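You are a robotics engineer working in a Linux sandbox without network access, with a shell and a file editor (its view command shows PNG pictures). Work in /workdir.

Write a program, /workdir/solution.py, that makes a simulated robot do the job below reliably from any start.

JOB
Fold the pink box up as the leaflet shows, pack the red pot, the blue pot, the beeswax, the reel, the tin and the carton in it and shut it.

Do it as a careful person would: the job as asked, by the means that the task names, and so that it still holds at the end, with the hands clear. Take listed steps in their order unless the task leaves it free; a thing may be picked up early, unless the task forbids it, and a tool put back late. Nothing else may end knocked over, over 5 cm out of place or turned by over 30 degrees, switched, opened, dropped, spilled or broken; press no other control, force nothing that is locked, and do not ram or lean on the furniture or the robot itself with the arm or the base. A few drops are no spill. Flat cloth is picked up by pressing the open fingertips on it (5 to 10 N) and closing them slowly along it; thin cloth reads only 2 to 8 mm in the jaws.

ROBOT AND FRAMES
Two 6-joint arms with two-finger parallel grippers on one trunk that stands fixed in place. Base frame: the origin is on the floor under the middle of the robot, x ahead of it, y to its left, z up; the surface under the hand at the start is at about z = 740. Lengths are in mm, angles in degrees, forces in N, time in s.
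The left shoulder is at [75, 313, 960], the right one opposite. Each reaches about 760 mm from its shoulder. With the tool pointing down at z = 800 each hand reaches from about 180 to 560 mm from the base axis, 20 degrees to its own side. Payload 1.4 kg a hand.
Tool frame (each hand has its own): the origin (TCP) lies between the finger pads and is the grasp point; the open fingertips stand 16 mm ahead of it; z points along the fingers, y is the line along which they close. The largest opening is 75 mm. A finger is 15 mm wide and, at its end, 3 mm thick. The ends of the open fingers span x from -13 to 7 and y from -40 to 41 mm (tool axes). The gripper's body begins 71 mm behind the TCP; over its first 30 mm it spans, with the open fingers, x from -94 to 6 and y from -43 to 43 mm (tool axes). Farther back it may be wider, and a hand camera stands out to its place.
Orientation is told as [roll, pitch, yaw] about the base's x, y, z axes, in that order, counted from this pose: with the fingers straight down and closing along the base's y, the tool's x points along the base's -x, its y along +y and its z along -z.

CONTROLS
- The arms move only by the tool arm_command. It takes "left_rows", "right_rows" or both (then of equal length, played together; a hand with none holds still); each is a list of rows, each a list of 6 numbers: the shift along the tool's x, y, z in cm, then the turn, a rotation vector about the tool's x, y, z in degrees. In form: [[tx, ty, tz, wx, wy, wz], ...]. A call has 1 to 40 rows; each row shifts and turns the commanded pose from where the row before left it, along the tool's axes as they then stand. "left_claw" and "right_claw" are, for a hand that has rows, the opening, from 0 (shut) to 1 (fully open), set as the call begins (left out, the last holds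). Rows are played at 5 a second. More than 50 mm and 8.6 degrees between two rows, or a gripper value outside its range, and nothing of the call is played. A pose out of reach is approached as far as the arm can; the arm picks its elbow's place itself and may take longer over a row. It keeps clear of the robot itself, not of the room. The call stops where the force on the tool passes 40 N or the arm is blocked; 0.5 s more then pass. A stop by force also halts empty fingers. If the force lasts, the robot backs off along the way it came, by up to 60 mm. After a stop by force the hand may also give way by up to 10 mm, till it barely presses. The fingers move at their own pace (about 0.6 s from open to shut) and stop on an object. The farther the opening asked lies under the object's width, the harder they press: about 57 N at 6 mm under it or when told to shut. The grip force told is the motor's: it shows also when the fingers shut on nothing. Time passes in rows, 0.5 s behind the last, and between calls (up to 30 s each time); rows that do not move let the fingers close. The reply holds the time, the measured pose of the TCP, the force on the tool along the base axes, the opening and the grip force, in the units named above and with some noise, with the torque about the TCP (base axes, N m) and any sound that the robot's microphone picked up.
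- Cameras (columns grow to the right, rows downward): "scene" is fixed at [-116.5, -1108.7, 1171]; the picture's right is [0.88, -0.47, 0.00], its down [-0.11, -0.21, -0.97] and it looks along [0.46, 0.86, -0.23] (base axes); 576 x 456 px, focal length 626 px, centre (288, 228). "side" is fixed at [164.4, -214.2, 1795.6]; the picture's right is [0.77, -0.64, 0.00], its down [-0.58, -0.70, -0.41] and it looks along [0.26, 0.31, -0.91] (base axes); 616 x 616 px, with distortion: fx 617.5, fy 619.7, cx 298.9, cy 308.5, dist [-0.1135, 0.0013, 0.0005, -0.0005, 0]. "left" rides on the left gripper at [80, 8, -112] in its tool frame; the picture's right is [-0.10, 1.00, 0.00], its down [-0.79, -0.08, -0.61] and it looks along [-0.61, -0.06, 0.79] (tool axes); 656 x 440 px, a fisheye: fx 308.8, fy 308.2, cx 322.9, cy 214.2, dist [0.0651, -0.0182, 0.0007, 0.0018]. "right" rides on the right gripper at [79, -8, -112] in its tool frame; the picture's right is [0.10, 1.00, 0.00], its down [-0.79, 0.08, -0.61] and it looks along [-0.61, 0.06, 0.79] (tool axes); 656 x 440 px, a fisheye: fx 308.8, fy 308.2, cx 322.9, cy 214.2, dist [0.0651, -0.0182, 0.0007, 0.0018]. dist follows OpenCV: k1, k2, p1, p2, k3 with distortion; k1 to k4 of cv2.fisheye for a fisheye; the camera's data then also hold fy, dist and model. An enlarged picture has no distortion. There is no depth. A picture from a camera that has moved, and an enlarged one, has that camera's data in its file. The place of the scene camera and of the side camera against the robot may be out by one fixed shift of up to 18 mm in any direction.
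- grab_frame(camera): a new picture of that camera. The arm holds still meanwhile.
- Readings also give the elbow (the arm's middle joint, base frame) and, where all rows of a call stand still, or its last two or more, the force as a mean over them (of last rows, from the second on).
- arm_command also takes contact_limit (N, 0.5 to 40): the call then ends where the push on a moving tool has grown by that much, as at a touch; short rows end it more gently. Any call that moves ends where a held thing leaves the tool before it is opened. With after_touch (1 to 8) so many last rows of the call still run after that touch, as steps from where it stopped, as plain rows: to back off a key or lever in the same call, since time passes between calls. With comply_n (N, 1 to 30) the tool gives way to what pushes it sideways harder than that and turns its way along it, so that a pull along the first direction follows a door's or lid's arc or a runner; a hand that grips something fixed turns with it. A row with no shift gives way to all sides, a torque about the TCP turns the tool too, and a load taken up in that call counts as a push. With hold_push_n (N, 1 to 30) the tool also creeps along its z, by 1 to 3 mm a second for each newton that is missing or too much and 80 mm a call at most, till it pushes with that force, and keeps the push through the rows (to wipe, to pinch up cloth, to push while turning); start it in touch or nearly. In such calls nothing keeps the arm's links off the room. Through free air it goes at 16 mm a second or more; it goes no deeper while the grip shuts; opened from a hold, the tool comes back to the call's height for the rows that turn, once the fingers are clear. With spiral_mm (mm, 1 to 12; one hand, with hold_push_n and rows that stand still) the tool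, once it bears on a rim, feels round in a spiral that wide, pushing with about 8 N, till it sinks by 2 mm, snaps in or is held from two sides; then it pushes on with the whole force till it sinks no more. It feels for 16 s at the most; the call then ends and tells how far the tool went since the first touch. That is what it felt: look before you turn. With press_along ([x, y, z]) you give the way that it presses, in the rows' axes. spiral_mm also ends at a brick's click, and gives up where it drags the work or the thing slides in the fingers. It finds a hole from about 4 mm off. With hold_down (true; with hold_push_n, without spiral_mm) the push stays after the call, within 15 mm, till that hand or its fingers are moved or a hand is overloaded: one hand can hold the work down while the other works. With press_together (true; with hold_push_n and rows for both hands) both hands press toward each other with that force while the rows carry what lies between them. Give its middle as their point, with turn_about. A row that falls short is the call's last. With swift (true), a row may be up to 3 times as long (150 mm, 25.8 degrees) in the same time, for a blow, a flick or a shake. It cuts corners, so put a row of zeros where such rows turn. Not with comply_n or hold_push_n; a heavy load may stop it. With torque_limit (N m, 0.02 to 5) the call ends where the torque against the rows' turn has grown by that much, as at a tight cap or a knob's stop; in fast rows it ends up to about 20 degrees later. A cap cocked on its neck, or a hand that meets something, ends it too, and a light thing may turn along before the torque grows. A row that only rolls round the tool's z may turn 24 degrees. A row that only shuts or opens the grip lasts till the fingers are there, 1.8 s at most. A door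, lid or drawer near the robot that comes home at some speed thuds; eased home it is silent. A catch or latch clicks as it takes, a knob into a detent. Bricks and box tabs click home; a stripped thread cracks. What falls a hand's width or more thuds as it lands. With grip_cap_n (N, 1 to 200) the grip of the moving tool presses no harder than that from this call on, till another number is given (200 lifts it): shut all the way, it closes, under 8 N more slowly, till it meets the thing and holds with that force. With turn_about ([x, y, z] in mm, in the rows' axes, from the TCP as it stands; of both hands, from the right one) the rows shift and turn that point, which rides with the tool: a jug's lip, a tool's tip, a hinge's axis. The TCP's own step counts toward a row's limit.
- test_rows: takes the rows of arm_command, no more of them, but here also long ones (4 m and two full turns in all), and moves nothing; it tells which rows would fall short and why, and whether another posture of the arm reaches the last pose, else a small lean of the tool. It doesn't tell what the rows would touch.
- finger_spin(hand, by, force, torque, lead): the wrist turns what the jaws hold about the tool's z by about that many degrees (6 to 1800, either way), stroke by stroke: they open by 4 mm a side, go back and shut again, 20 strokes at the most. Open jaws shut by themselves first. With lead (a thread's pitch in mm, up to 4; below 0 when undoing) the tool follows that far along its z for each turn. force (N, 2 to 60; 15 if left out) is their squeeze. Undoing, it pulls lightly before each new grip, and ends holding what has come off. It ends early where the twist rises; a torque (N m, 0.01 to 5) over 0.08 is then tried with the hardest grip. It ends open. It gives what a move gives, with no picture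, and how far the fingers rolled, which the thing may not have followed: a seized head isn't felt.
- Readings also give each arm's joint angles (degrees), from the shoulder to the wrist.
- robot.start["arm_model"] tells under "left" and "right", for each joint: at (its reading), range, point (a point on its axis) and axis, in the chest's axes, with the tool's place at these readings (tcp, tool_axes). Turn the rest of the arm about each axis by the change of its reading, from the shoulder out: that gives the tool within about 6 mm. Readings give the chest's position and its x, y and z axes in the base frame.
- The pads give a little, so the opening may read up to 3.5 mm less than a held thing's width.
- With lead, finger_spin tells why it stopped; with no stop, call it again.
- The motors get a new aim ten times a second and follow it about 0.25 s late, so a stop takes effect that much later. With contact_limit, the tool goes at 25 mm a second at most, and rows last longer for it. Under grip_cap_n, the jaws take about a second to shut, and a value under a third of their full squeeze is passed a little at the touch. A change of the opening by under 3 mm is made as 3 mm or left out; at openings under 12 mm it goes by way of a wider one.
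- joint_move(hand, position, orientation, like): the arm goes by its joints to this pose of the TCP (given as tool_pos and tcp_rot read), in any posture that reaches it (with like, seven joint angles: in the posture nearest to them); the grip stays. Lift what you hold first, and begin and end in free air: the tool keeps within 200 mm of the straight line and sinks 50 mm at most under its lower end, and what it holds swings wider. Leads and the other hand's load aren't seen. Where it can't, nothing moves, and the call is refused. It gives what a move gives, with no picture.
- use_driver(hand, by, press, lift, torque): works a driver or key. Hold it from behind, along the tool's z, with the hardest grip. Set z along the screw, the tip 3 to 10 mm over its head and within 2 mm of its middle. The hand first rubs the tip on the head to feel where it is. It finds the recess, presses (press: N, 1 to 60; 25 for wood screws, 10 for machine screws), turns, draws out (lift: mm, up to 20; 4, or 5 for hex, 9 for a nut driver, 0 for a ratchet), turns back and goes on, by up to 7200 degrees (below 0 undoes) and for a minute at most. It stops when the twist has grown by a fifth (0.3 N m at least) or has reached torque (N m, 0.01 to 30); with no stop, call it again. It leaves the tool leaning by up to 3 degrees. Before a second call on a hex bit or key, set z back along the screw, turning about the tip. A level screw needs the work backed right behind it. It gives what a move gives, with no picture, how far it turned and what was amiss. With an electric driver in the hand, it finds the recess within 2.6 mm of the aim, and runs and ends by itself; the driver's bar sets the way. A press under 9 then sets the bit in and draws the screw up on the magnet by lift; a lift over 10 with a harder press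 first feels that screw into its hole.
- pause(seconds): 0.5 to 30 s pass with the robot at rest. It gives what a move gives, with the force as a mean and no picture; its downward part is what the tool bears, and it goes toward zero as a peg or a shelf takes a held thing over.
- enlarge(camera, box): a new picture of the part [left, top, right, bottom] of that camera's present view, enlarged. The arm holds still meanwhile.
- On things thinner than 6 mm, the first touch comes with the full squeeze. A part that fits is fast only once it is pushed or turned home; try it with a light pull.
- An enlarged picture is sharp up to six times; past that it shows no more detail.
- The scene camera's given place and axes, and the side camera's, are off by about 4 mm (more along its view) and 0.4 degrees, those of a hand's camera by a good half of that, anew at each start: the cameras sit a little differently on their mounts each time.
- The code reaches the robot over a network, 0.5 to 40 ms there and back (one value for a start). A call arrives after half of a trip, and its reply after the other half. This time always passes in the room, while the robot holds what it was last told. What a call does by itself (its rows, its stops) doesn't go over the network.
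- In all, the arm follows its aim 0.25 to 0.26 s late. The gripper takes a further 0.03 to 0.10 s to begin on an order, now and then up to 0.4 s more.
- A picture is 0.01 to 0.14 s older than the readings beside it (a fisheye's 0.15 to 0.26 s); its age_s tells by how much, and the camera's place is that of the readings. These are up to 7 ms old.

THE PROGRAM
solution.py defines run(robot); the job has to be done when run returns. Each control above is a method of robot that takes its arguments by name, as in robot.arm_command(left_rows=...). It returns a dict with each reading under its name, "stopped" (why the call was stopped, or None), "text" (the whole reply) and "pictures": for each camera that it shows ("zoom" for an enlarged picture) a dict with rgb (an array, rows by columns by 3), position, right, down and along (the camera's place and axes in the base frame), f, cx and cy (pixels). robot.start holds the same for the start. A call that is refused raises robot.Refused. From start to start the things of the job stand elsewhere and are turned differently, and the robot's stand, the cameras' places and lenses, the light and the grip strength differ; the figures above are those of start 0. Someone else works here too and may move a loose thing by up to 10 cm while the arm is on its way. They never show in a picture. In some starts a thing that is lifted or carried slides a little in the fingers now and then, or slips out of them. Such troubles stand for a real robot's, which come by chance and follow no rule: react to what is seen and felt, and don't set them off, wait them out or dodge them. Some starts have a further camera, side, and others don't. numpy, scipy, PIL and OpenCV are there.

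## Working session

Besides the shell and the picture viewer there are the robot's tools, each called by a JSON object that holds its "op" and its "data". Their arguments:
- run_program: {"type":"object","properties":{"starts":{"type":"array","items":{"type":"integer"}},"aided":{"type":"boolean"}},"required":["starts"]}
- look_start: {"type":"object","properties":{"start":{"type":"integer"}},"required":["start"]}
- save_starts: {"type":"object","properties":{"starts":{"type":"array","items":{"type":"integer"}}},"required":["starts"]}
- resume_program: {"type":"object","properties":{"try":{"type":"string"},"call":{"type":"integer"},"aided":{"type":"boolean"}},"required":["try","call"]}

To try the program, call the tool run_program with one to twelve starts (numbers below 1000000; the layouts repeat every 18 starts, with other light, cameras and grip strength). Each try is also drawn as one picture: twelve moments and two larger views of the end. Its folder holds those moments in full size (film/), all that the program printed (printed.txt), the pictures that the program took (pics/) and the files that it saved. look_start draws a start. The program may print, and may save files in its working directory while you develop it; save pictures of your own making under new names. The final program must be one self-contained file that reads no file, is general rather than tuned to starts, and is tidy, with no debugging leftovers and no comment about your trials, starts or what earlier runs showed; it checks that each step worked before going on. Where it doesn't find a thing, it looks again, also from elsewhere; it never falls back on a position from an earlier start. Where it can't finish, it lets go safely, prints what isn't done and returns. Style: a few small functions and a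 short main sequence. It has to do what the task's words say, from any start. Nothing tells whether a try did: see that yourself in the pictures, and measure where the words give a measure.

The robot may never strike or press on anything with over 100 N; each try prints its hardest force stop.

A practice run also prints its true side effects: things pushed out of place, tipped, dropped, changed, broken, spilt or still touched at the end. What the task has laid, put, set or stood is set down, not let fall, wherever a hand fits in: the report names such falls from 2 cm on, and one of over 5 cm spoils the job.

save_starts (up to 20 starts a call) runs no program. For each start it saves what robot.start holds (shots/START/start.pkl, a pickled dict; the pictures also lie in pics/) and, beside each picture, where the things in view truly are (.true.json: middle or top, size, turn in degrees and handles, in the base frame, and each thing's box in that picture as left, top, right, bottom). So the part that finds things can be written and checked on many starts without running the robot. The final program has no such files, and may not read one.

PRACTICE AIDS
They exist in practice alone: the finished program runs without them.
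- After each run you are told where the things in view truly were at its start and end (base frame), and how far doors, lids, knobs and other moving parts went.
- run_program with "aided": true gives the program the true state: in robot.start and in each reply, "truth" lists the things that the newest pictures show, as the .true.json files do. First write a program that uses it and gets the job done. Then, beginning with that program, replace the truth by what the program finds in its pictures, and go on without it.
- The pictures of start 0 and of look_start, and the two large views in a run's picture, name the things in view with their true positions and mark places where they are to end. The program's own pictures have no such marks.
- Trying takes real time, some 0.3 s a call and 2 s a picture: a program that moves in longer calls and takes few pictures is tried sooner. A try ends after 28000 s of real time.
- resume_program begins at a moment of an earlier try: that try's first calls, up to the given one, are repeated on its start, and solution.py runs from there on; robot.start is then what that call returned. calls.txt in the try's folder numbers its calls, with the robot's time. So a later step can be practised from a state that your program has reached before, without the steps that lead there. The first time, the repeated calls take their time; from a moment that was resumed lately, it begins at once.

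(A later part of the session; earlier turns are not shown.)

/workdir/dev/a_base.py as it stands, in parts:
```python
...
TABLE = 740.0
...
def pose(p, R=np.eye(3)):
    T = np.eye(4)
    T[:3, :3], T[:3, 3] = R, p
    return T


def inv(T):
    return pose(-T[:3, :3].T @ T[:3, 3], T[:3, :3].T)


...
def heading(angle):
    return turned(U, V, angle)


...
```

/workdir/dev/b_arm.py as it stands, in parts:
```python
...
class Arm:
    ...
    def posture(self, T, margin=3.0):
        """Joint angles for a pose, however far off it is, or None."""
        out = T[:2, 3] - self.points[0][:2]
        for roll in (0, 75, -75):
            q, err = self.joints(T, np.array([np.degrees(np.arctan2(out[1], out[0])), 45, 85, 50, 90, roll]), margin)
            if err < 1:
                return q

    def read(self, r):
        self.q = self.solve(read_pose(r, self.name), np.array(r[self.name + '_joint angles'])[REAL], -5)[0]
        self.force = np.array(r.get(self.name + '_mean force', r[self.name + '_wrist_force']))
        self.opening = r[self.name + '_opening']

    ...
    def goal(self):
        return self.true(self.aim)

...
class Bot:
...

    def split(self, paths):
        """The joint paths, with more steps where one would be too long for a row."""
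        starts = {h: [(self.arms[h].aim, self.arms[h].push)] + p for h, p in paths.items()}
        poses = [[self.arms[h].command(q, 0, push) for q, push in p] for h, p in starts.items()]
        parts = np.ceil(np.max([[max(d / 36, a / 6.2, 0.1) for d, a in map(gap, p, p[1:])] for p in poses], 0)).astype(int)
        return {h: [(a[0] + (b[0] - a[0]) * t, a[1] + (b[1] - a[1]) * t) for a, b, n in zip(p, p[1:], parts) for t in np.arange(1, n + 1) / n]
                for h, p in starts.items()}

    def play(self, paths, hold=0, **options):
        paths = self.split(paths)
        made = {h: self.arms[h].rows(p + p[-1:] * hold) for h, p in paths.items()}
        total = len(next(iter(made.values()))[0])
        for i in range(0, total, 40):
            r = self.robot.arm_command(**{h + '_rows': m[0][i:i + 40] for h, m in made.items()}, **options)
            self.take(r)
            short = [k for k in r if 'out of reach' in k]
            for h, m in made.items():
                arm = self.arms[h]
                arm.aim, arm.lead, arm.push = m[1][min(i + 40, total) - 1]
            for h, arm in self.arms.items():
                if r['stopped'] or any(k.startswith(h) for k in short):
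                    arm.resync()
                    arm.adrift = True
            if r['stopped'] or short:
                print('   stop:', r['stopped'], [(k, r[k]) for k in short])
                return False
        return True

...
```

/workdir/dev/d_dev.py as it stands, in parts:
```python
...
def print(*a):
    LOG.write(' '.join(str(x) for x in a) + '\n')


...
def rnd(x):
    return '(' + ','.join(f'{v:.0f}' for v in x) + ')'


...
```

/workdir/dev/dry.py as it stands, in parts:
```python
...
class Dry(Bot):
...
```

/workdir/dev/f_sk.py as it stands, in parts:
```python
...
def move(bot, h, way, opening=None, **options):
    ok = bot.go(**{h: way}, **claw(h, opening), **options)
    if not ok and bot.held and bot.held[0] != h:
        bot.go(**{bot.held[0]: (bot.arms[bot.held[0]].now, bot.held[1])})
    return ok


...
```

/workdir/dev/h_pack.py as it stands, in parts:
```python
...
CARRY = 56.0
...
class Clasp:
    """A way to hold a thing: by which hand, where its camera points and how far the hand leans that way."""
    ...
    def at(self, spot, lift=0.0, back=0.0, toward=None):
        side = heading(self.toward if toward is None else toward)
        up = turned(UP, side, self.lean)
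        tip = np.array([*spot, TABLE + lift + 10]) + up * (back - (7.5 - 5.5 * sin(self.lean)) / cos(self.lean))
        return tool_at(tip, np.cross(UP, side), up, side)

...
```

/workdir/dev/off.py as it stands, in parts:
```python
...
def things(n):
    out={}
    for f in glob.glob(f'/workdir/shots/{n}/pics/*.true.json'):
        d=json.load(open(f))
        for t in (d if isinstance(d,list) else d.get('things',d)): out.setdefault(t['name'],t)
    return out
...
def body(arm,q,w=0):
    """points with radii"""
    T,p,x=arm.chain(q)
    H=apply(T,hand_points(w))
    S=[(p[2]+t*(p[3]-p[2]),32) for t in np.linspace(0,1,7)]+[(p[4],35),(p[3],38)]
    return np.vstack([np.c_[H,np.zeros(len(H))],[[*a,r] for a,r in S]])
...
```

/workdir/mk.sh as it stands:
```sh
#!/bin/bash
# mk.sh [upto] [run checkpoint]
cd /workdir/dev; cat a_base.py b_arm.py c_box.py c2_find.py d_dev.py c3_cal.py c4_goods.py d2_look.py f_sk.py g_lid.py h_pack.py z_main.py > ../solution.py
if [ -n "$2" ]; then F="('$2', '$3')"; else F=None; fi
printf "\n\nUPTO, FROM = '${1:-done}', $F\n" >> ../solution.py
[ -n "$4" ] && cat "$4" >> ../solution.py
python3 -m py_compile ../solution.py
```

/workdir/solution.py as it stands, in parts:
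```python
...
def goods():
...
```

```bash
cd /workdir; cat dev/c4_goods.py dev/h_pack.py dev/z_main.py; cat dev/dry.py dev/off.py /tmp/t4.py
```

```text
class Good:
    """A thing to pack: half its length and width, its height, its colour, its place in the box and where it lies."""

    def __init__(self, name, half, height, colour, place):
        self.name, self.half, self.height, self.colour, self.place = name, np.array(half, float), height, colour, place
        self.round, self.spot, self.yaw = half[0] == half[1], None, 0.0

    def beyond(self, d, yaw):
        """How far the offsets d from its middle lie outside its footprint."""
        if self.round:
            return np.linalg.norm(d, axis=-1) - self.half[0]
        return (np.abs(d @ rotv([0, 0, yaw])[:2, :2]) - self.half).max(-1)


def goods():
    return [Good('red pot', (19, 19), 22, (0.84, -0.41, -0.43), (31, 47)),
            Good('blue pot', (19, 19), 22, (-0.36, -0.11, 0.47), (-30, 47)),
            Good('beeswax', (18.7, 18.7), 18, (0.38, 0.1, -0.48), (-30, 1)),
            Good('reel', (23, 23), 20, (0.03, -0.25, 0.22), (31, -1)),
            Good('tin', (17.5, 17.5), 19, None, (31, -44)),
            Good('carton', (25, 17), 21, (-0.11, 0.32, -0.21), (-30, -43))]


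def chroma(rgb):
    mean = rgb.mean(-1, keepdims=True)
    return (rgb - mean) / (mean + 12)


def tint(rgb, colour):
    c, k = chroma(rgb), np.array(colour, np.float32)
    along = c @ k / (k @ k)
    across = np.linalg.norm(c - along[..., None] * k, axis=-1) / np.linalg.norm(k)
    return np.clip(2.2 * (along - across) - 0.6, 0, 1)


def mean_over(image, weights):
    return cv2.filter2D(image, -1, (weights / np.abs(weights).sum()).astype(np.float32), borderType=cv2.BORDER_CONSTANT)


def rim_score(rgb, d, cell):
    """How well the picture's edges run along the tin's rim and its label's."""
    r = np.linalg.norm(d, axis=2)
    slope = np.gradient(cv2.GaussianBlur(np.log(rgb.mean(2) + 10), (0, 0), 1.2 / cell), cell)
    slope, out = slope[0] + 1j * slope[1], (d[..., 0] + 1j * d[..., 1]) / (r + 1e-9)
    line, rims = slope**2 / (np.abs(slope)**2 + 0.006**2), (np.abs(r - 12.7) < 1.3) | (np.abs(r - 17.5) < 1.3)
    other = np.max([tint(rgb, g.colour) for g in goods() if g.colour] + [rgb.max(2) < 50], 0).astype(np.float32)
    return 0.7 * (mean_over(line.real, rims * (out**2).real) + mean_over(line.imag, rims * (out**2).imag)) - 4 * mean_over(other, r < 18)


def likeness(good, pic, C, centre, half, cell=1.5, floor=TABLE):
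    """Places round centre, how much the picture looks like the thing standing at each, and its turn there."""
    n = int(39 / cell)
    (X, top), (_, foot) = (overhead(pic, C, centre, half + n * cell, cell, floor + z) for z in (good.height, 2))
    d = cell * (np.indices((2 * n + 1, 2 * n + 1)).transpose(1, 2, 0) - n)
    r, yaws = np.linalg.norm(d, axis=2), np.arange(0, 180, 180 if good.round else 6)
    if good.name == 'tin':
        scores = [rim_score(top, d, cell)]
    elif good.name == 'reel':
        scores = [mean_over(tint(top, good.colour), r < 12) - 1.6 * mean_over(tint(top, good.colour), np.abs(r - 18) < 4)]
    else:
        face = tint(top, good.colour)
        solid, label = np.minimum(face, tint(foot, good.colour)), 0.4 * good.round * mean_over(face, r < 11)
        label += 0.25 * (not good.round)
        scores = [mean_over(face, np.abs(out + 2.7) < 2.3) - mean_over(solid, np.abs(out - 3.5) < 2.5) - label for out in (good.beyond(d, a) for a in yaws)]
    steep = np.linalg.norm(X - C[:3, 3], axis=2) < 2.2 * (C[2, 3] - floor - good.height)
    return [a[n:-n, n:-n] for a in (X[..., :2], np.max(scores, 0) * steep, yaws[np.argmax(scores, 0)])]


def spot_good(bot, good, views, centre, half, cell):
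    """Note where the views show the thing; False if they don't."""
    finds = []
    for pic, C in views:
        X, score, yaw = likeness(good, pic, C, centre, half, cell)
        for g in bot.goods:
            if g is not good and g.spot is not None and good.name == 'tin':
                score[np.linalg.norm(X - g.spot, axis=2) < 22] = 0
        i = np.unravel_index(score.argmax(), score.shape)
        finds.append((score[i], X[i], float(yaw[i])))
    score, spot, yaw = max(finds, key=lambda f: f[0])
    print(f'   {good.name} {score:.2f}', spot, yaw, 'was', good.spot, true_spot(bot, good))
    if score > 0.5:
        good.spot, good.yaw = spot, yaw
    return score > 0.5


def bare_table(bot, pic, C, cell=4):
    """Places on the table and the room round each that the picture shows to be free of all but the things to pack."""
    X, rgb = overhead(pic, C, (450, 0), 460, cell)
    slope = np.hypot(*np.gradient(cv2.GaussianBlur(np.log(rgb.mean(2) + 10), (0, 0), 0.8), cell))
    bare = (slope < 0.008) & (rgb.mean(2) > 70) & (np.linalg.norm(chroma(rgb), axis=2) < 0.3)
    for g in bot.goods:
        if g.spot is not None:
            bare |= np.linalg.norm(X[..., :2] - g.spot - 0.04 * (g.spot - C[:2, 3]), axis=2) < g.half[0] + 20
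    return X[::3, ::3, :2].reshape(-1, 2), cell * cv2.distanceTransform(bare.astype(np.uint8), cv2.DIST_L2, 5)[::3, ::3].ravel()


LEANS = (25, 32, 39, 46, 52)
CARRY = 56.0
PLATE = np.array([(170.0, y, z) for y in range(-420, 421, 20) for z in (845, 865, 885)])
OUTLINE = np.array([(*(a + t * (np.array(b) - a)), CARD / 2, i) for i, (_, _, _, outline, _) in enumerate(PANELS.values())
                    for a, b in zip(np.array(outline), outline[1:] + outline[:1]) for t in np.linspace(0, 1, 2 + int(np.linalg.norm(b - a) / 8))])


def outline(bot, box=None):
    return apply(bot.box if box is None else box, place(stack(bot.angles), OUTLINE[:, :3], OUTLINE[:, 3].astype(int)))


def distance(P, Q):
    return np.linalg.norm(np.atleast_2d(P)[:, None, :2] - Q[:, :2], axis=2).min(1)


def in_box(bot, spots):
    return apply(inv(bot.box), np.c_[np.atleast_2d(spots), np.zeros(len(np.atleast_2d(spots)))])[:, :2].T


def obstacles(bot, good):
    points = [PLATE, outline(bot)]
    for g in bot.goods:
        if g is not good:
            rim = np.array([heading(a)[:2] for a in range(0, 360, 20)])
            rim *= g.half if g.round else 1 / np.abs(rim / g.half).max(1)[:, None]
            points += [np.c_[g.spot + rim @ rotv([0, 0, g.yaw])[:2, :2].T, np.full(len(rim), TABLE + z)] for z in (10, g.height)]
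    points = np.vstack(points)
    return points[points[:, 2] > TABLE + 8]


def clearance(points, T, opening):
    """How far the points stay from the hand's fingers, body and camera."""
    x, y, z = apply(inv(T), points).T
    d = np.minimum(TIP - z, 100)
    hand = np.max([-d, x - 6.5, 0.76 * (-x - 5.5 - 0.85 * d), np.abs(y) - opening / 2 - np.maximum(3 + 0.13 * d, 0.4 * d - 4), -z - 200], 0)
    return min(hand.min(), np.sqrt((x - 86)**2 + (y / 1.3)**2 + (z + 120)**2).min() - 21)


class Clasp:
    """A way to hold a thing: by which hand, where its camera points and how far the hand leans that way."""

    def __init__(self, good, h, toward, lean):
        self.h, self.toward, self.lean = h, toward, lean
        self.width = 2 * good.half[int(abs(cos(toward - good.yaw)) > 0.7)]

    def at(self, spot, lift=0.0, back=0.0, toward=None):
        side = heading(self.toward if toward is None else toward)
        up = turned(UP, side, self.lean)
        tip = np.array([*spot, TABLE + lift + 10]) + up * (back - (7.5 - 5.5 * sin(self.lean)) / cos(self.lean))
        return tool_at(tip, np.cross(UP, side), up, side)

    def fits(self, bot, points, spot, toward, room):
        poses = [self.at(spot, lift, back, toward) for lift, back in ((0, 0), (CARRY, 0), (0, 45))]
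        return (np.linalg.norm(spot - bot.arms[self.h].points[0][:2]) < 535 + 240 * sin(self.lean)
                and all(clearance(points, T, self.width + room) > 3 for T in poses) and all(reaches(bot, self.h, T, 3.5) for T in poses))


def homeward(bot, h, spot):
    return bearing(bot.arms[h].points[0][:2] - spot)


def clasps(bot, good, hands=HANDS, leans=LEANS):
    points = obstacles(bot, good)
    for lean in leans:
        for h in sorted(hands, key=lambda h: h != bot.front):
            home = homeward(bot, h, good.spot)
            for toward in sorted(home + np.arange(-75, 76, 15) if good.round else good.yaw + np.arange(0, 360, 90), key=lambda t: -cos(t - home)):
                clasp = Clasp(good, h, toward, lean)
                if clasp.fits(bot, points, good.spot, toward, 20):
                    yield clasp


def into_box(bot, good):
    """The clasp, spot and heading that take the thing straight to its place in the box, or None."""
    u, v = in_box(bot, good.spot)[:, 0]
    if v < 35 or max(abs(u), abs(v)) < 75:
        for clasp in clasps(bot, good, [bot.front], LEANS[:1]):
            if clasp.width == 2 * good.half[0]:
                return clasp, apply(bot.box, [*good.place, 0])[:2], bearing(-bot.box[:, 1])


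def onto_table(bot, good, barred, hands=HANDS):
    """The clasp, free spot and heading that bring the thing nearest to the front of the box."""
    points, (u, v) = obstacles(bot, good), in_box(bot, bot.spots)
    free = (bot.room > 36) & ~barred & (distance(bot.spots, np.array([g.spot for g in bot.goods if g is not good])) > 72)
    free &= (distance(bot.spots, points) > 44) & ((np.abs(u) > 80) | (np.abs(v - 120) > 210))
    order = [i for i in np.argsort(np.linalg.norm(bot.spots - apply(bot.home, [0, -135, 0])[:2], axis=1)) if free[i]]
    for clasp in clasps(bot, good, hands):
        for spot in bot.spots[order]:
            home = homeward(bot, clasp.h, spot)
            ways = home + np.array([0, 30, -30, 60, -60])
            if not good.round:
                ways = sorted(ways, key=lambda t: abs(cos(homeward(bot, bot.front, spot) - good.yaw - t + clasp.toward)))
            for toward in ways:
                if clasp.fits(bot, points, spot, toward, 12):
                    return clasp, spot, toward


def survey(bot, wanted):
    """Look over the table, from one place after another, till the wanted things are found."""
    for stance in SURVEYS:
        stand(bot, stance, left_claw=1, right_claw=1)
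        views = [(bot.picture(h), arm.now @ arm.mount) for h, arm in bot.arms.items()]
        keep(bot, 'survey', 'left', views[0][0]), keep(bot, 'survey', 'right', views[1][0])
        wanted = [g for g in sorted(wanted, key=lambda g: g.name == 'tin') if not spot_good(bot, g, views, (520, 0), 420, 2.5)]
        if bot.spots is None:
            maps = [bare_table(bot, *view) for view in views]
            bot.spots, bot.room = maps[0][0], np.maximum(maps[0][1], maps[1][1])
        if not wanted:
            return
    raise Failed(f'the {wanted[0].name} is not to be seen')


def sight_good(bot, good, clasp):
    """Look at the thing from over it; True if it lies where it was thought to."""
    h, arm, spot, yaw = clasp.h, bot.arms[clasp.h], good.spot, good.yaw
    park(bot, other(h))
    for lift, back in ((90, 35), (55, 35)):
        T = clasp.at(spot, lift, back)
        if reaches(bot, h, T, 3.5):
            reach(bot, h, T, 75, hold=1)
            views = [(bot.picture(h), arm.now @ arm.mount)]
            keep(bot, 'item', h, views[0][0], name=good.name)
            if spot_good(bot, good, views, spot, 130, 1.5):
                return np.linalg.norm(good.spot - spot) < 12 and (good.round or abs(sin(good.yaw - yaw)) < 0.2)
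    survey(bot, [good])
    return False


def carry(bot, good, clasp, goal, toward, floor):
    """Take the thing up and set it down at goal; True if it stayed in the fingers."""
    h, arm = clasp.h, bot.arms[clasp.h]
    at, to = lambda *z: clasp.at(good.spot, *z), lambda z: clasp.at(goal, z, 0, toward)
    holding = lambda: abs(arm.opening + 1 - clasp.width) < 6
    move(bot, h, at(10, 45), clasp.width + 20, step=25)
    if move(bot, h, [at(0, 25), at(0, 0)], step=12, hold=1) and gap(arm.now, at(0, 0))[0] < 8:
        move(bot, h, at(0, 0), 0, hold=5, grip_cap_n=25)
    report(bot, f'took {good.name} {h} {clasp.toward:.0f} {clasp.lean}', bot.box, [h])
    via = [clasp.at(apply(bot.box, [0, -10, 0])[:2], CARRY, 0, toward)] * bool(floor)
    for way, step in (([at(CARRY, 0)], 20), (via + [to(CARRY)], 25), ([to(floor + 10), to(floor)], 12)):
        if holding() and not move(bot, h, way, step=step, hold=1) and holding():
            move(bot, h, way[-1], step=step)
        if holding():
            good.spot = (arm.now @ inv(clasp.at((0, 0))))[:2, 3]
    done = holding()
    report(bot, f'down {done}', bot.box, [h])
    move(bot, h, arm.goal, max(arm.opening, clasp.width) + 11, hold=2, grip_cap_n=200)
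    move(bot, h, pose([0, 0, max(10, TABLE + 85 - arm.goal[2, 3])]) @ arm.goal, step=20)
    good.yaw += toward - clasp.toward
    return done


def shift(bot, good, plan, floor=0.0):
    """Carry out a plan, unless a close look shows that the thing lies elsewhere."""
    if plan is None:
        raise Failed(f'there is no way to move the {good.name}')
    clasp, goal, toward = plan
    yaw = good.yaw
    if sight_good(bot, good, clasp):
        clasp.toward += 0 if good.round else (good.yaw - yaw + 90) % 180 - 90
        if not carry(bot, good, clasp, goal, toward, floor):
            sight_good(bot, good, clasp)


def in_the_way(bot, spots, reach):
    """Whether things at these spots would meet the blank as it is slid home, or the hands as they fold it there."""
    u, v = apply(inv(bot.home), np.c_[spots, np.zeros(len(spots))]).T[:2]
    hit = np.any([(np.abs(u) < w + reach) & (v > a - reach) & (v < b + reach) for w, a, b in ((150, -150, 150), (135, 0, 290), (100, -300, 385))], 0)
    gaps = [distance(spots, outline(bot, blend(bot.box, bot.home, t))) for t in np.linspace(0, 1, 13)]
    return hit | (np.min(gaps, 0) < np.minimum(reach + 15, gaps[0] - 3))


def clear_table(bot):
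    barred = in_the_way(bot, bot.spots, 30) | (distance(bot.spots, outline(bot)) < 45)
    for _ in range(16):
        stray = [g for g in bot.goods if in_the_way(bot, g.spot[None], g.half[0])[0]]
        if not stray:
            return
        plans = ((g, onto_table(bot, g, barred)) for g in stray)
        shift(bot, *next((p for p in plans if p[1]), (stray[0], None)))
    raise Failed('the table is not clear for folding')


def gather(bot):
    """Lay the things where the hand at the box's front gets at them once the lid stands."""
    u, v = in_box(bot, bot.spots)
    bot.room[(u * near(bot)[0] < 70) & (np.abs(u) < 125) & (np.abs(v + 15) < 165)] = 99
    for _ in range(20):
        far = [g for g in bot.goods if not into_box(bot, g)]
        if not far:
            return
        plans = ((g, onto_table(bot, g, np.zeros(len(u), bool))) for g in far)
        shift(bot, *next((p for p in plans if p[1]), (far[0], None)))
    raise Failed('the things are not within reach of the box')


def packed(bot, good):
    return np.linalg.norm(in_box(bot, good.spot)[:, 0] - good.place) < 7 and (good.round or abs(sin(good.yaw - bearing(bot.box[:, 0]))) < 0.25)


def pack(bot, good):
    for _ in range(8):
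        plan = into_box(bot, good)
        if plan:
            shift(bot, good, plan, CARD)
        else:
            shift(bot, good, onto_table(bot, good, in_box(bot, bot.spots)[1] > 20, [bot.front]))
        if packed(bot, good):
            sight_good(bot, good, Clasp(good, bot.front, bearing(-bot.box[:, 1]), LEANS[0]))
            if packed(bot, good):
                return
    raise Failed(f'the {good.name} is not in the box')


def find_box(bot, sets, shots=()):
    """Calibrate both arms on the flat blank and note where it lies."""
    for stances in (SIGHTS, SURVEYS[:2] + SIGHTS, SIGHTS):
        shots = list(shots)
        for stance in stances:
            shift = 0 if bot.box is None else np.clip(0.6 * apply(bot.box, [0, 70, 0])[1] - 15, -130, 130)
            stand(bot, stance, shift, left_claw=0, right_claw=0)
            shots += sight(bot)
        if min(sum(shot[0] is arm for shot in shots) for arm in bot.arms.values()) > 2:
            worst = calibrate(bot, sets + [shots])
            print('calibrated', len(shots), round(worst, 1), bot.box[:2, 3], round(bearing(bot.box[:, 0]), 1), truth(bot.last)[0])
            if worst < 5:
                return sets + [shots]
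        shots = []
    raise Failed('the box is not to be seen')


def lay_out(bot):
    """Find everything, make room, and slide the blank to where both hands can work on it."""
    sets = find_box(bot, [], sight(bot, bot.robot.start['pictures']))
    if 'truth' in bot.robot.start: bot.delta = bot.box @ inv(true_box(bot.robot.start))
    survey(bot, bot.goods)
    way = np.sign(bot.box[0, 0])
    bot.back, bot.front = HANDS[::int(way)]
    bot.home = flat_pose(np.clip(outline(bot)[:, 0].min() + 118, 380, 410), -40 * way, 90 - 90 * way)
    for _ in range(4):
        clear_table(bot)
        far, askew = gap(bot.box, bot.home)
        if far < 18 and askew < 4.5:
            return
        drag(bot, bot.home)
        sets = find_box(bot, sets[:1])
    raise Failed('the box does not slide into reach')


STEPS = [('laid', lay_out), ('sides', fold_sides), ('fears', lambda bot: fold_ears(bot, bot.front, 'fear')), ('bears', lambda bot: fold_ears(bot, bot.back, 'bear')),
         ('tray', fold_front), ('edges', fold_lid_edges), ('gathered', gather), ('open', raise_back),
         ('packed', lambda bot: [pack(bot, g) for g in bot.goods]), ('done', shut_lid)]


def run(robot):
    names = [n for n, _ in STEPS]
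    if FROM:
        bot = resume(robot, *FROM)
    else:
        bot = Bot(Counted(robot))
        bot.goods, bot.spots, bot.angles = goods(), None, dict.fromkeys([*NAMES, 'roll'], 0.0)
    try:
        for name, step in STEPS[names.index(FROM[1]) + 1 if FROM else 0:names.index(UPTO) + 1]:
            step(bot)
            checkpoint(bot, name)
    except (Failed, robot.Refused) as e:
        print('FAILED', e)
"""Kinematics-only run."""
exec(open('/workdir/dev/off.py').read())
def report(*a): pass
def checkpoint(*a): pass
def keep(*a,**k): pass
def look(bot,h,v,names,side=None):
    lean, side = (18, own(bot, h)) if side is None else (8, side)
    reach(bot, h, finger(bot, np.array([0, v, 95]), np.cross(UP, side), turned(UP, side, lean), side), 75, hold=1)
class Dry(Bot):
    def __init__(s,n=7,box=None,**angles):
        class R:
            start=globals()['start'](n)
            def pause(**k): return s.reply
        Bot.__init__(s,R)
        t=things(n); s.box=flat_pose(*(box or (*t['pink box']['centre'][:2],t['pink box']['yaw'])))
        s.angles=dict(dict.fromkeys([*NAMES,'roll'],0.0),**angles); s.goods=goods()
        for g in s.goods: g.spot,g.yaw=np.array(t[g.name]['centre'][:2]),t[g.name]['yaw']
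        way=np.sign(s.box[0,0]); s.back,s.front=HANDS[::int(way)]
        s.reset()
    def take(s,r): pass
    def reset(s): s.worst=dict(margin=99,plate=999,hands=999,off=0,rows=0,table=999)
    def play(s,paths,hold=0,**o):
        paths=s.split(paths)
        for h,p in paths.items():
            a=s.arms[h]
            if h+'_claw' in o: a.opening=max(o[h+'_claw']*75, 45 if o.get('grip_cap_n',200)<15 else 0)
            rows=a.rows(p)[0]
            big=max(max(np.linalg.norm(r[:3])/5,np.linalg.norm(r[3:])/8.6) for r in rows)
            if big>1: print('ROW TOO LONG',big)
        for i in range(len(p)):
            for h,p in paths.items():
                a=s.arms[h]; a.aim,a.push=p[i]; a.q=a.aim.copy()
                q=a.q+a.offset; qc=q+a.give(q)@a.push
                w=s.worst
                w['margin']=min(w['margin'],np.minimum(qc-a.lo,a.hi-qc).min())
                w['plate']=min(w['plate'],plate_gap(body(a,q,a.opening)),plate_gap(body(a,qc,a.opening)))
                w['off']=max(w['off'],gap(a.chain(qc)[0],a.chain(q)[0])[0])
                S=body(a,q,a.opening); w['table']=min(w['table'],(S[:,2]-S[:,3]).min()-TABLE)
            L,R=[body(a,a.q,a.opening) for a in s.arms.values()]
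            w['hands']=min(w['hands'],(np.linalg.norm(L[:,None,:3]-R[None,:,:3],axis=2)-L[:,None,3]-R[None,:,3]).min())
            w['rows']+=1
        return True
    def anchor(s,h): pass
    def test(s,tag,f,*a,**k):
        s.reset()
        try: f(s,*a,**k)
        except Failed as e: print('  FAILED',e)
        print(tag,' '.join(f'{k}={v:.0f}' for k,v in s.worst.items()),end=' | ')
import pickle, json, sys, glob, builtins, os
os.chdir('/tmp')
exec(open('/workdir/solution.py').read())
print = builtins.print
def start(n): return pickle.load(open(f'/workdir/shots/{n}/start.pkl','rb'))
def things(n):
    out={}
    for f in glob.glob(f'/workdir/shots/{n}/pics/*.true.json'):
        d=json.load(open(f))
        for t in (d if isinstance(d,list) else d.get('things',d)): out.setdefault(t['name'],t)
    return out
def kept(run,tag=''):
    return [dict(pickle.load(open(f,'rb')),file=f) for f in sorted(glob.glob(f'/workdir/runs/{run}/k[0-9]*{tag}.pkl'))]
def offbot(s):
    class R: start=s
    return Bot(R)
def hand_points(w=0):
    P=[]
    for s in (1,-1):
        for x,t,z in ((5.5,1.7,16),(-5.5,1.7,16),(6,5,0),(-15,5,0),(6,6.5,-10),(-26,6.5,-10),(6,15,-34),(-48,15,-34),(6,24,-52),(-94,10,-55)):
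            P.append((x,s*(w/2+t),z))
        P+=[(x,s*43,z) for x in (8,-94,-45) for z in (-71,-88)]
    P+=[(-44+29*np.cos(a),29*np.sin(a),z) for a in np.arange(8)*np.pi/4 for z in (-110,-150,-195)]
    P+=[(88+a,b,-118+c) for a in (-16,16) for b in (-22,22) for c in (-16,16)]
    return np.array(P,float)
def body(arm,q,w=0):
    """points with radii"""
    T,p,x=arm.chain(q)
    H=apply(T,hand_points(w))
    S=[(p[2]+t*(p[3]-p[2]),32) for t in np.linspace(0,1,7)]+[(p[4],35),(p[3],38)]
    return np.vstack([np.c_[H,np.zeros(len(H))],[[*a,r] for a,r in S]])
def plate_gap(S):
    d=np.c_[S[:,0]-170, np.abs(S[:,1])-425, np.maximum(S[:,2]-885,0*S[:,2]-1e3)]
    out=np.linalg.norm(np.maximum(d,0),axis=1)+np.minimum(d.max(1),0)
    return (out-S[:,3]).min()
exec(open('/workdir/dev/dry.py').read())
import time
def sight_good(bot,good,clasp):
    park(bot,other(clasp.h))
    T=[T for T in (clasp.at(good.spot,90,35),clasp.at(good.spot,55,35)) if reaches(bot,clasp.h,T,3.5)]
    reach(bot,clasp.h,T[0],75); return True
def carry(bot,good,clasp,goal,toward,floor):
    at, to = lambda *z: clasp.at(good.spot, *z), lambda z: clasp.at(goal, z, 0, toward)
    move(bot,clasp.h,[at(10,45),at(0,0),at(CARRY,0),to(CARRY),to(0),to(80)],clasp.width)
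    if not floor: print(f'{good.name[:4]}:{clasp.h[0]}{clasp.lean}{rnd(goal)}',end=' ')
    good.spot=goal; good.yaw+=toward-clasp.toward; return True
SV=pickle.load(open('/tmp/startviews.pkl','rb'))
for n in map(int,sys.argv[1:]):
    t0=time.time(); b=Dry(n); T=things(n); print(n,end=': ')
    s=np.arange(-460,461,12.); b.spots=np.dstack(np.meshgrid(450+s,s,indexing='ij')).reshape(-1,2)
    foot=T['teal peg bar']['centre'][0]+250 if 'teal peg bar' in T else 686
    b.room=np.minimum(np.minimum(foot-b.spots[:,0],b.spots[:,0]-410),np.minimum(b.spots[:,1]+420,420-b.spots[:,1]))
    way=np.sign(b.box[0,0]); b.home=flat_pose(np.clip(outline(b)[:, 0].min() + 118, 380, 410), -40 * way, 90 - 90 * way)
    print(f'foot {foot:.0f} home {b.home[0,3]:.0f}',end=' ')
    b.test('cal',lambda b:[stand(b,s,np.clip(0.6 * apply(b.box, [0, 70, 0])[1] - 15, -130, 130)) for s in SIGHTS]+[stand(b,s) for s in SURVEYS])
    b.test('clear',clear_table); b.test('drag',drag,b.home)
    b.angles.update({k:90 for k in ('side+','side-','fear+','fear-','bear+','bear-','front','wing+','wing-')},roll=180,flap=50)
    b.test('gather',gather); b.angles.update(back=47,lid=8)
    b.test('pack',lambda b:[pack(b,g) for g in b.goods]); print(f'{time.time()-t0:.0f}s')
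```

View /workdir/start0/pics/000_side.png

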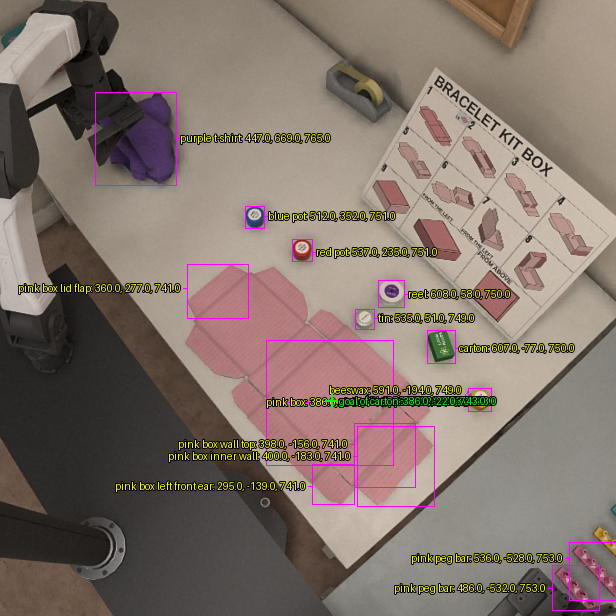

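```bash
cd /workdir; python3 - <<'E'
import re
p='dev/b_arm.py'; s=open(p).read()
a=s.index('    def split(self'); b=s.index('    def play(self')
s=s[:a]+'''    def split(self, paths):
        """The joint paths, with more steps where one would be too long for a row."""
        while True:
            rows = np.array([self.arms[h].rows(p)[0] for h, p in paths.items()])
            parts = np.ceil((np.linalg.norm(rows.reshape(len(rows), -1, 2, 3), axis=3) / [4.9, 8.4]).max((0, 2)) + 1e-6).astype(int)
            if parts.max() == 1:
                return paths
            paths = {h: [(a[0] + (b[0] - a[0]) * t, a[1] + (b[1] - a[1]) * t)
                         for a, b, n in zip([(self.arms[h].aim, self.arms[h].push)] + p, p, parts) for t in np.arange(1, n + 1) / n]
                     for h, p in paths.items()}

'''+s[b:]
s=s.replace('''        paths = self.split(paths)
        made = {h: self.arms[h].rows(p + p[-1:] * hold) for h, p in paths.items()}''','''        made = {h: self.arms[h].rows(p) for h, p in self.split({h: p + p[-1:] * hold for h, p in paths.items()}).items()}''')
open(p,'w').write(s)
p='dev/h_pack.py'; s=open(p).read()
s=s.replace("to = lambda *z: clasp.at(good.spot, *z), lambda z: clasp.at(goal, z, 0, toward)","to = lambda *z: clasp.at(good.spot, *z), lambda z, back=0: clasp.at(goal, z, back, toward)")
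s=s.replace("    move(bot, h, pose([0, 0, max(10, TABLE + 85 - arm.goal[2, 3])]) @ arm.goal, step=20)\n","    here = (arm.goal @ inv(clasp.at((0, 0), 0, 0, toward)))[:2, 3]\n    move(bot, h, [clasp.at(here, CARRY, back, toward) for back in (0, 35)] if done else pose([0, 0, max(0, TABLE + 80 - arm.goal[2, 3])]) @ arm.goal, step=20)\n")
open(p,'w').write(s)
E
sed -i 's/lambda z: clasp.at(goal, z, 0, toward)/lambda z,b=0: clasp.at(goal, z, b, toward)/; s/to(0),to(80)\]/to(0),to(CARRY),to(CARRY,35)]/' /tmp/t4.py
./mk.sh; (python3 /tmp/t4.py 0 1 2 3 4 5 6 7 8 > /tmp/o1.txt 2>&1 &  python3 /tmp/t4.py 9 10 11 12 13 14 15 16 17 > /tmp/o2.txt 2>&1; wait); cat /tmp/o1.txt /tmp/o2.txt | sed 's/margin/m/g; s/plate/p/g; s/hands/h/g; s/off=[0-9]* //g; s/rows/r/g; s/table=/t=/g'
```

```text
0: foot 686 home 380 cal m=5 p=52 h=52 r=89 t=51 | tin:r25(518,-220) clear m=22 p=99 h=99 r=39 t=3 | drag m=26 p=91 h=39 r=43 t=3 | red :l25(386,-172) blue:l25(314,-184) reel:l32(494,-148) cart:r32(458,-268) gather m=21 p=53 h=71 r=178 t=3 | pack m=26 p=2 h=303 r=236 t=3 | 9s
1: foot 686 home 380 cal m=5 p=52 h=52 r=87 t=51 | tin:r25(518,-220) clear m=24 p=99 h=99 r=30 t=3 | drag m=25 p=84 h=38 r=47 t=3 | red :l32(386,-172) blue:r39(314,-184) reel:l25(506,-76) cart:r25(494,-148) gather m=17 p=15 h=75 r=212 t=3 | pack m=26 p=2 h=303 r=223 t=3 | 11s
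2: foot 686 home 410 cal m=5 p=52 h=52 r=80 t=51 | clear m=99 p=999 h=999 r=0 t=999 | drag m=30 p=112 h=38 r=46 t=3 | red :l46(410,-172) blue:r32(482,-184)   FAILED there is no way to move the reel
gather m=24 p=38 h=74 r=104 t=3 |   FAILED there is no way to move the reel
pack m=35 p=70 h=307 r=105 t=3 | 9s
3: foot 686 home 380 cal m=4 p=52 h=52 r=86 t=51 | clear m=99 p=999 h=999 r=0 t=999 | drag m=31 p=70 h=48 r=49 t=3 | red :l25(386,-172) blue:l39(314,-184) reel:l25(506,-76) tin:l25(518,-4) tin:r25(458,-184) cart:r39(470,-256) gather m=21 p=35 h=82 r=233 t=3 | pack m=26 p=2 h=304 r=225 t=3 | 11s
4: foot 686 home 380 cal m=5 p=52 h=52 r=86 t=51 | clear m=99 p=999 h=999 r=0 t=999 | drag m=32 p=86 h=39 r=41 t=3 | red :l25(386,-172) reel:l25(314,-184) cart:r39(458,-184) gather m=24 p=53 h=79 r=139 t=3 | pack m=26 p=2 h=303 r=229 t=3 | 7s
5: foot 636 home 380 cal m=5 p=52 h=52 r=88 t=51 | bees:r25(518,-220) cart:r25(518,-304) clear m=24 p=99 h=99 r=56 t=3 | drag m=25 p=96 h=39 r=58 t=3 | red :l25(386,-172) blue:l32(314,-184) reel:l25(506,-76) gather m=20 p=44 h=78 r=107 t=3 | pack m=24 p=2 h=289 r=228 t=3 | 11s
6: foot 686 home 380 cal m=4 p=52 h=52 r=87 t=51 | clear m=99 p=999 h=999 r=0 t=999 | drag m=34 p=80 h=43 r=49 t=3 | blue:r46(386,-172) reel:l25(314,-184) gather m=20 p=22 h=85 r=91 t=3 | pack m=24 p=2 h=150 r=250 t=3 | 7s
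7: foot 686 home 380 cal m=5 p=52 h=52 r=88 t=51 | clear m=99 p=999 h=999 r=0 t=999 | drag m=34 p=94 h=39 r=45 t=3 | red :l25(386,-172) blue:l32(314,-184) reel:l25(506,-76) cart:r32(458,-184) gather m=21 p=44 h=70 r=174 t=3 | pack m=26 p=2 h=303 r=228 t=3 | 10s
8: foot 636 home 380 cal m=5 p=52 h=53 r=92 t=51 | blue:r25(518,-268) bees:r25(566,-184) reel:r25(458,-376) clear m=24 p=97 h=99 r=75 t=3 | drag m=25 p=48 h=82 r=67 t=1 | red :l25(386,-172) tin:l25(314,-184) gather m=24 p=53 h=112 r=88 t=3 | pack m=24 p=2 h=150 r=254 t=3 | 7s
9: foot 586 home 380 cal m=5 p=52 h=52 r=86 t=51 | red :l25(518,284) clear m=24 p=99 h=99 r=31 t=3 | drag m=26 p=78 h=43 r=49 t=3 | red :l25(386,-172) blue:l25(314,-184) reel:r25(458,-184) gather m=24 p=53 h=94 r=145 t=3 | pack m=26 p=2 h=307 r=201 t=3 | 7s
10: foot 686 home 380 cal m=5 p=52 h=52 r=86 t=51 | red :l25(566,20) clear m=24 p=99 h=99 r=31 t=3 | drag m=25 p=51 h=51 r=53 t=3 | red :l25(386,-172) blue:r32(314,-184) reel:l39(458,-184) tin:r32(470,-256) gather m=22 p=27 h=91 r=206 t=3 | pack m=26 p=2 h=303 r=228 t=3 | 10s
11: foot 686 home 380 cal m=5 p=52 h=52 r=80 t=51 | red :l25(566,-4) blue:r25(518,-220) bees:r25(518,-304) tin:r25(590,-196) cart:r25(458,-376) clear m=23 p=2 h=99 r=152 t=3 | drag m=26 p=75 h=40 r=54 t=3 | red :r25(386,-172) gather m=24 p=64 h=67 r=37 t=3 | pack m=40 p=47 h=307 r=242 t=3 | 8s
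12: foot 686 home 380 cal m=5 p=52 h=52 r=80 t=51 | red :l25(590,44) blue:r25(518,-220) bees:r25(566,-160) reel:r25(458,-376) tin:r25(566,-76) clear m=24 p=94 h=99 r=142 t=3 | drag m=26 p=63 h=45 r=51 t=3 | red :l25(386,-172) gather m=24 p=99 h=99 r=45 t=3 | pack m=21 p=47 h=165 r=282 t=3 | 9s
13: foot 686 home 380 cal m=5 p=52 h=52 r=86 t=51 | clear m=99 p=999 h=999 r=0 t=999 | drag m=34 p=91 h=39 r=45 t=3 | red :l32(386,-172) blue:r46(314,-184) reel:l25(506,-76) tin:r52(458,-184) cart:r46(470,-256) gather m=12 p=7 h=71 r=244 t=-2 | pack m=26 p=2 h=303 r=214 t=3 | 11s
14: foot 686 home 380 cal m=5 p=52 h=52 r=87 t=51 | red :r25(566,-172) blue:r25(566,-88) bees:r25(578,-244) reel:r25(518,-340) cart:r25(590,-316) clear m=24 p=99 h=99 r=127 t=3 | drag m=26 p=23 h=39 r=56 t=3 | tin:l25(386,-172) gather m=24 p=99 h=71 r=42 t=3 | pack m=24 p=47 h=165 r=262 t=3 | 9s
15: foot 686 home 380 cal m=5 p=52 h=52 r=89 t=51 | clear m=99 p=999 h=999 r=0 t=999 | drag m=37 p=77 h=48 r=46 t=2 | red :r32(386,-172) blue:l25(314,-184) bees:r32(458,-184) reel:l46(506,-100) cart:l32(518,-28) gather m=17 p=42 h=80 r=228 t=3 | pack m=23 p=2 h=280 r=226 t=3 | 10s
16: foot 686 home 410 cal m=5 p=52 h=53 r=94 t=51 | red :l25(542,224) clear m=24 p=99 h=99 r=32 t=3 | drag m=25 p=61 h=90 r=59 t=1 | blue:r32(410,176) bees:r39(530,152) tin:l32(458,236) gather m=12 p=98 h=111 r=138 t=3 | pack m=30 p=69 h=308 r=231 t=3 | 11s
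17: foot 686 home 380 cal m=5 p=52 h=53 r=90 t=51 | red :r25(566,-172) blue:r25(566,-88) bees:r25(626,-220) reel:r25(566,-4) clear m=24 p=95 h=99 r=99 t=3 | drag m=24 p=56 h=46 r=70 t=3 | reel:r25(386,-172) gather m=24 p=64 h=90 r=37 t=3 | pack m=13 p=47 h=307 r=216 t=3 | 8s
```

```bash
cd /workdir; cat > /tmp/t5.py <<'E'
exec(open('/workdir/dev/dry.py').read())
for n in range(18):
    T=things(n); b=Dry(n)
    print(n,[(g.name[:4],rnd(g.spot),round(min(np.linalg.norm(g.spot-a.points[0][:2]) for a in b.arms.values()))) for g in b.goods if min(np.linalg.norm(g.spot-a.points[0][:2]) for a in b.arms.values())>655])
b=Dry(2); g=b.goods[3]
for lean in (39,43,46,49,52):
    for d in (660,670,680,690,700,710,720,730,740):
        sp=np.array([60,-300])+d*heading(20)[:2]
        c=Clasp(g,'right',200,lean)
        q=b.arms['right'].posture(c.at(sp),3.5); q2=b.arms['right'].posture(c.at(sp,CARRY),3.5)
        print(lean,d,q is not None and q.round(),q2 is not None, q is not None and round((lambda S:(S[:,2]-S[:,3])[20:].min()-TABLE)(body(b.arms['right'],q,60))))
print(b.arms['right'].lo,b.arms['right'].hi)
E
python3 /tmp/t5.py
```

```text
0 []
1 []
2 [('red ', '(702,137)', 662), ('reel', '(727,-65)', 707)]
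3 []
4 []
5 []
6 [('blue', '(656,-3)', 666)]
7 []
8 []
9 []
10 []
11 []
12 []
13 [('blue', '(684,-33)', 679), ('tin', '(755,-243)', 697), ('cart', '(690,-113)', 657)]
14 []
15 [('reel', '(719,375)', 663)]
16 []
17 []
39 660 [20. 89. 14. 38. 90.  0.] False 23
39 670 False False False
39 680 False False False
39 690 False False False
39 700 False False False
39 710 False False False
39 720 False False False
39 730 False False False
39 740 False False False
43 660 [20. 76. 42. 19. 90.  0.] True 21
43 670 [20. 82. 30. 25. 90.  0.] True 21
43 680 False False False
43 690 False False False
43 700 False False False
43 710 False False False
43 720 False False False
43 730 False False False
43 740 False False False
46 660 [20. 73. 51. 10. 90.  0.] True 14
46 670 [20. 76. 43. 14. 90.  0.] True 14
46 680 [20. 82. 32. 20. 90.  0.] True 14
46 690 False False False
46 700 False False False
46 710 False False False
46 720 False False False
46 730 False False False
46 740 False False False
49 660 [20. 70. 57.  3. 90.  0.] True 6
49 670 [20. 73. 51.  6. 90.  0.] True 6
49 680 [20. 77. 43. 10. 90.  0.] True 6
49 690 [20. 82. 32. 16. 90.  0.] True 6
49 700 False False False
49 710 False False False
49 720 False False False
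49 730 False False False
49 740 False False False
52 660 [20. 69. 63. -4. 90.  0.] True -2
52 670 [20. 71. 57. -1. 90.  0.] True -2
52 680 [20. 74. 51.  2. 90.  0.] True -2
52 690 [20. 78. 43.  6. 90.  0.] True -2
52 700 [20. 83. 32. 12. 90.  0.] True -2
52 710 False False False
52 720 False False False
52 730 False False False
52 740 False False False
[-148.  -88.    2.  -88.    2. -118.] [173. 118. 175.  88. 178. 118.]
```

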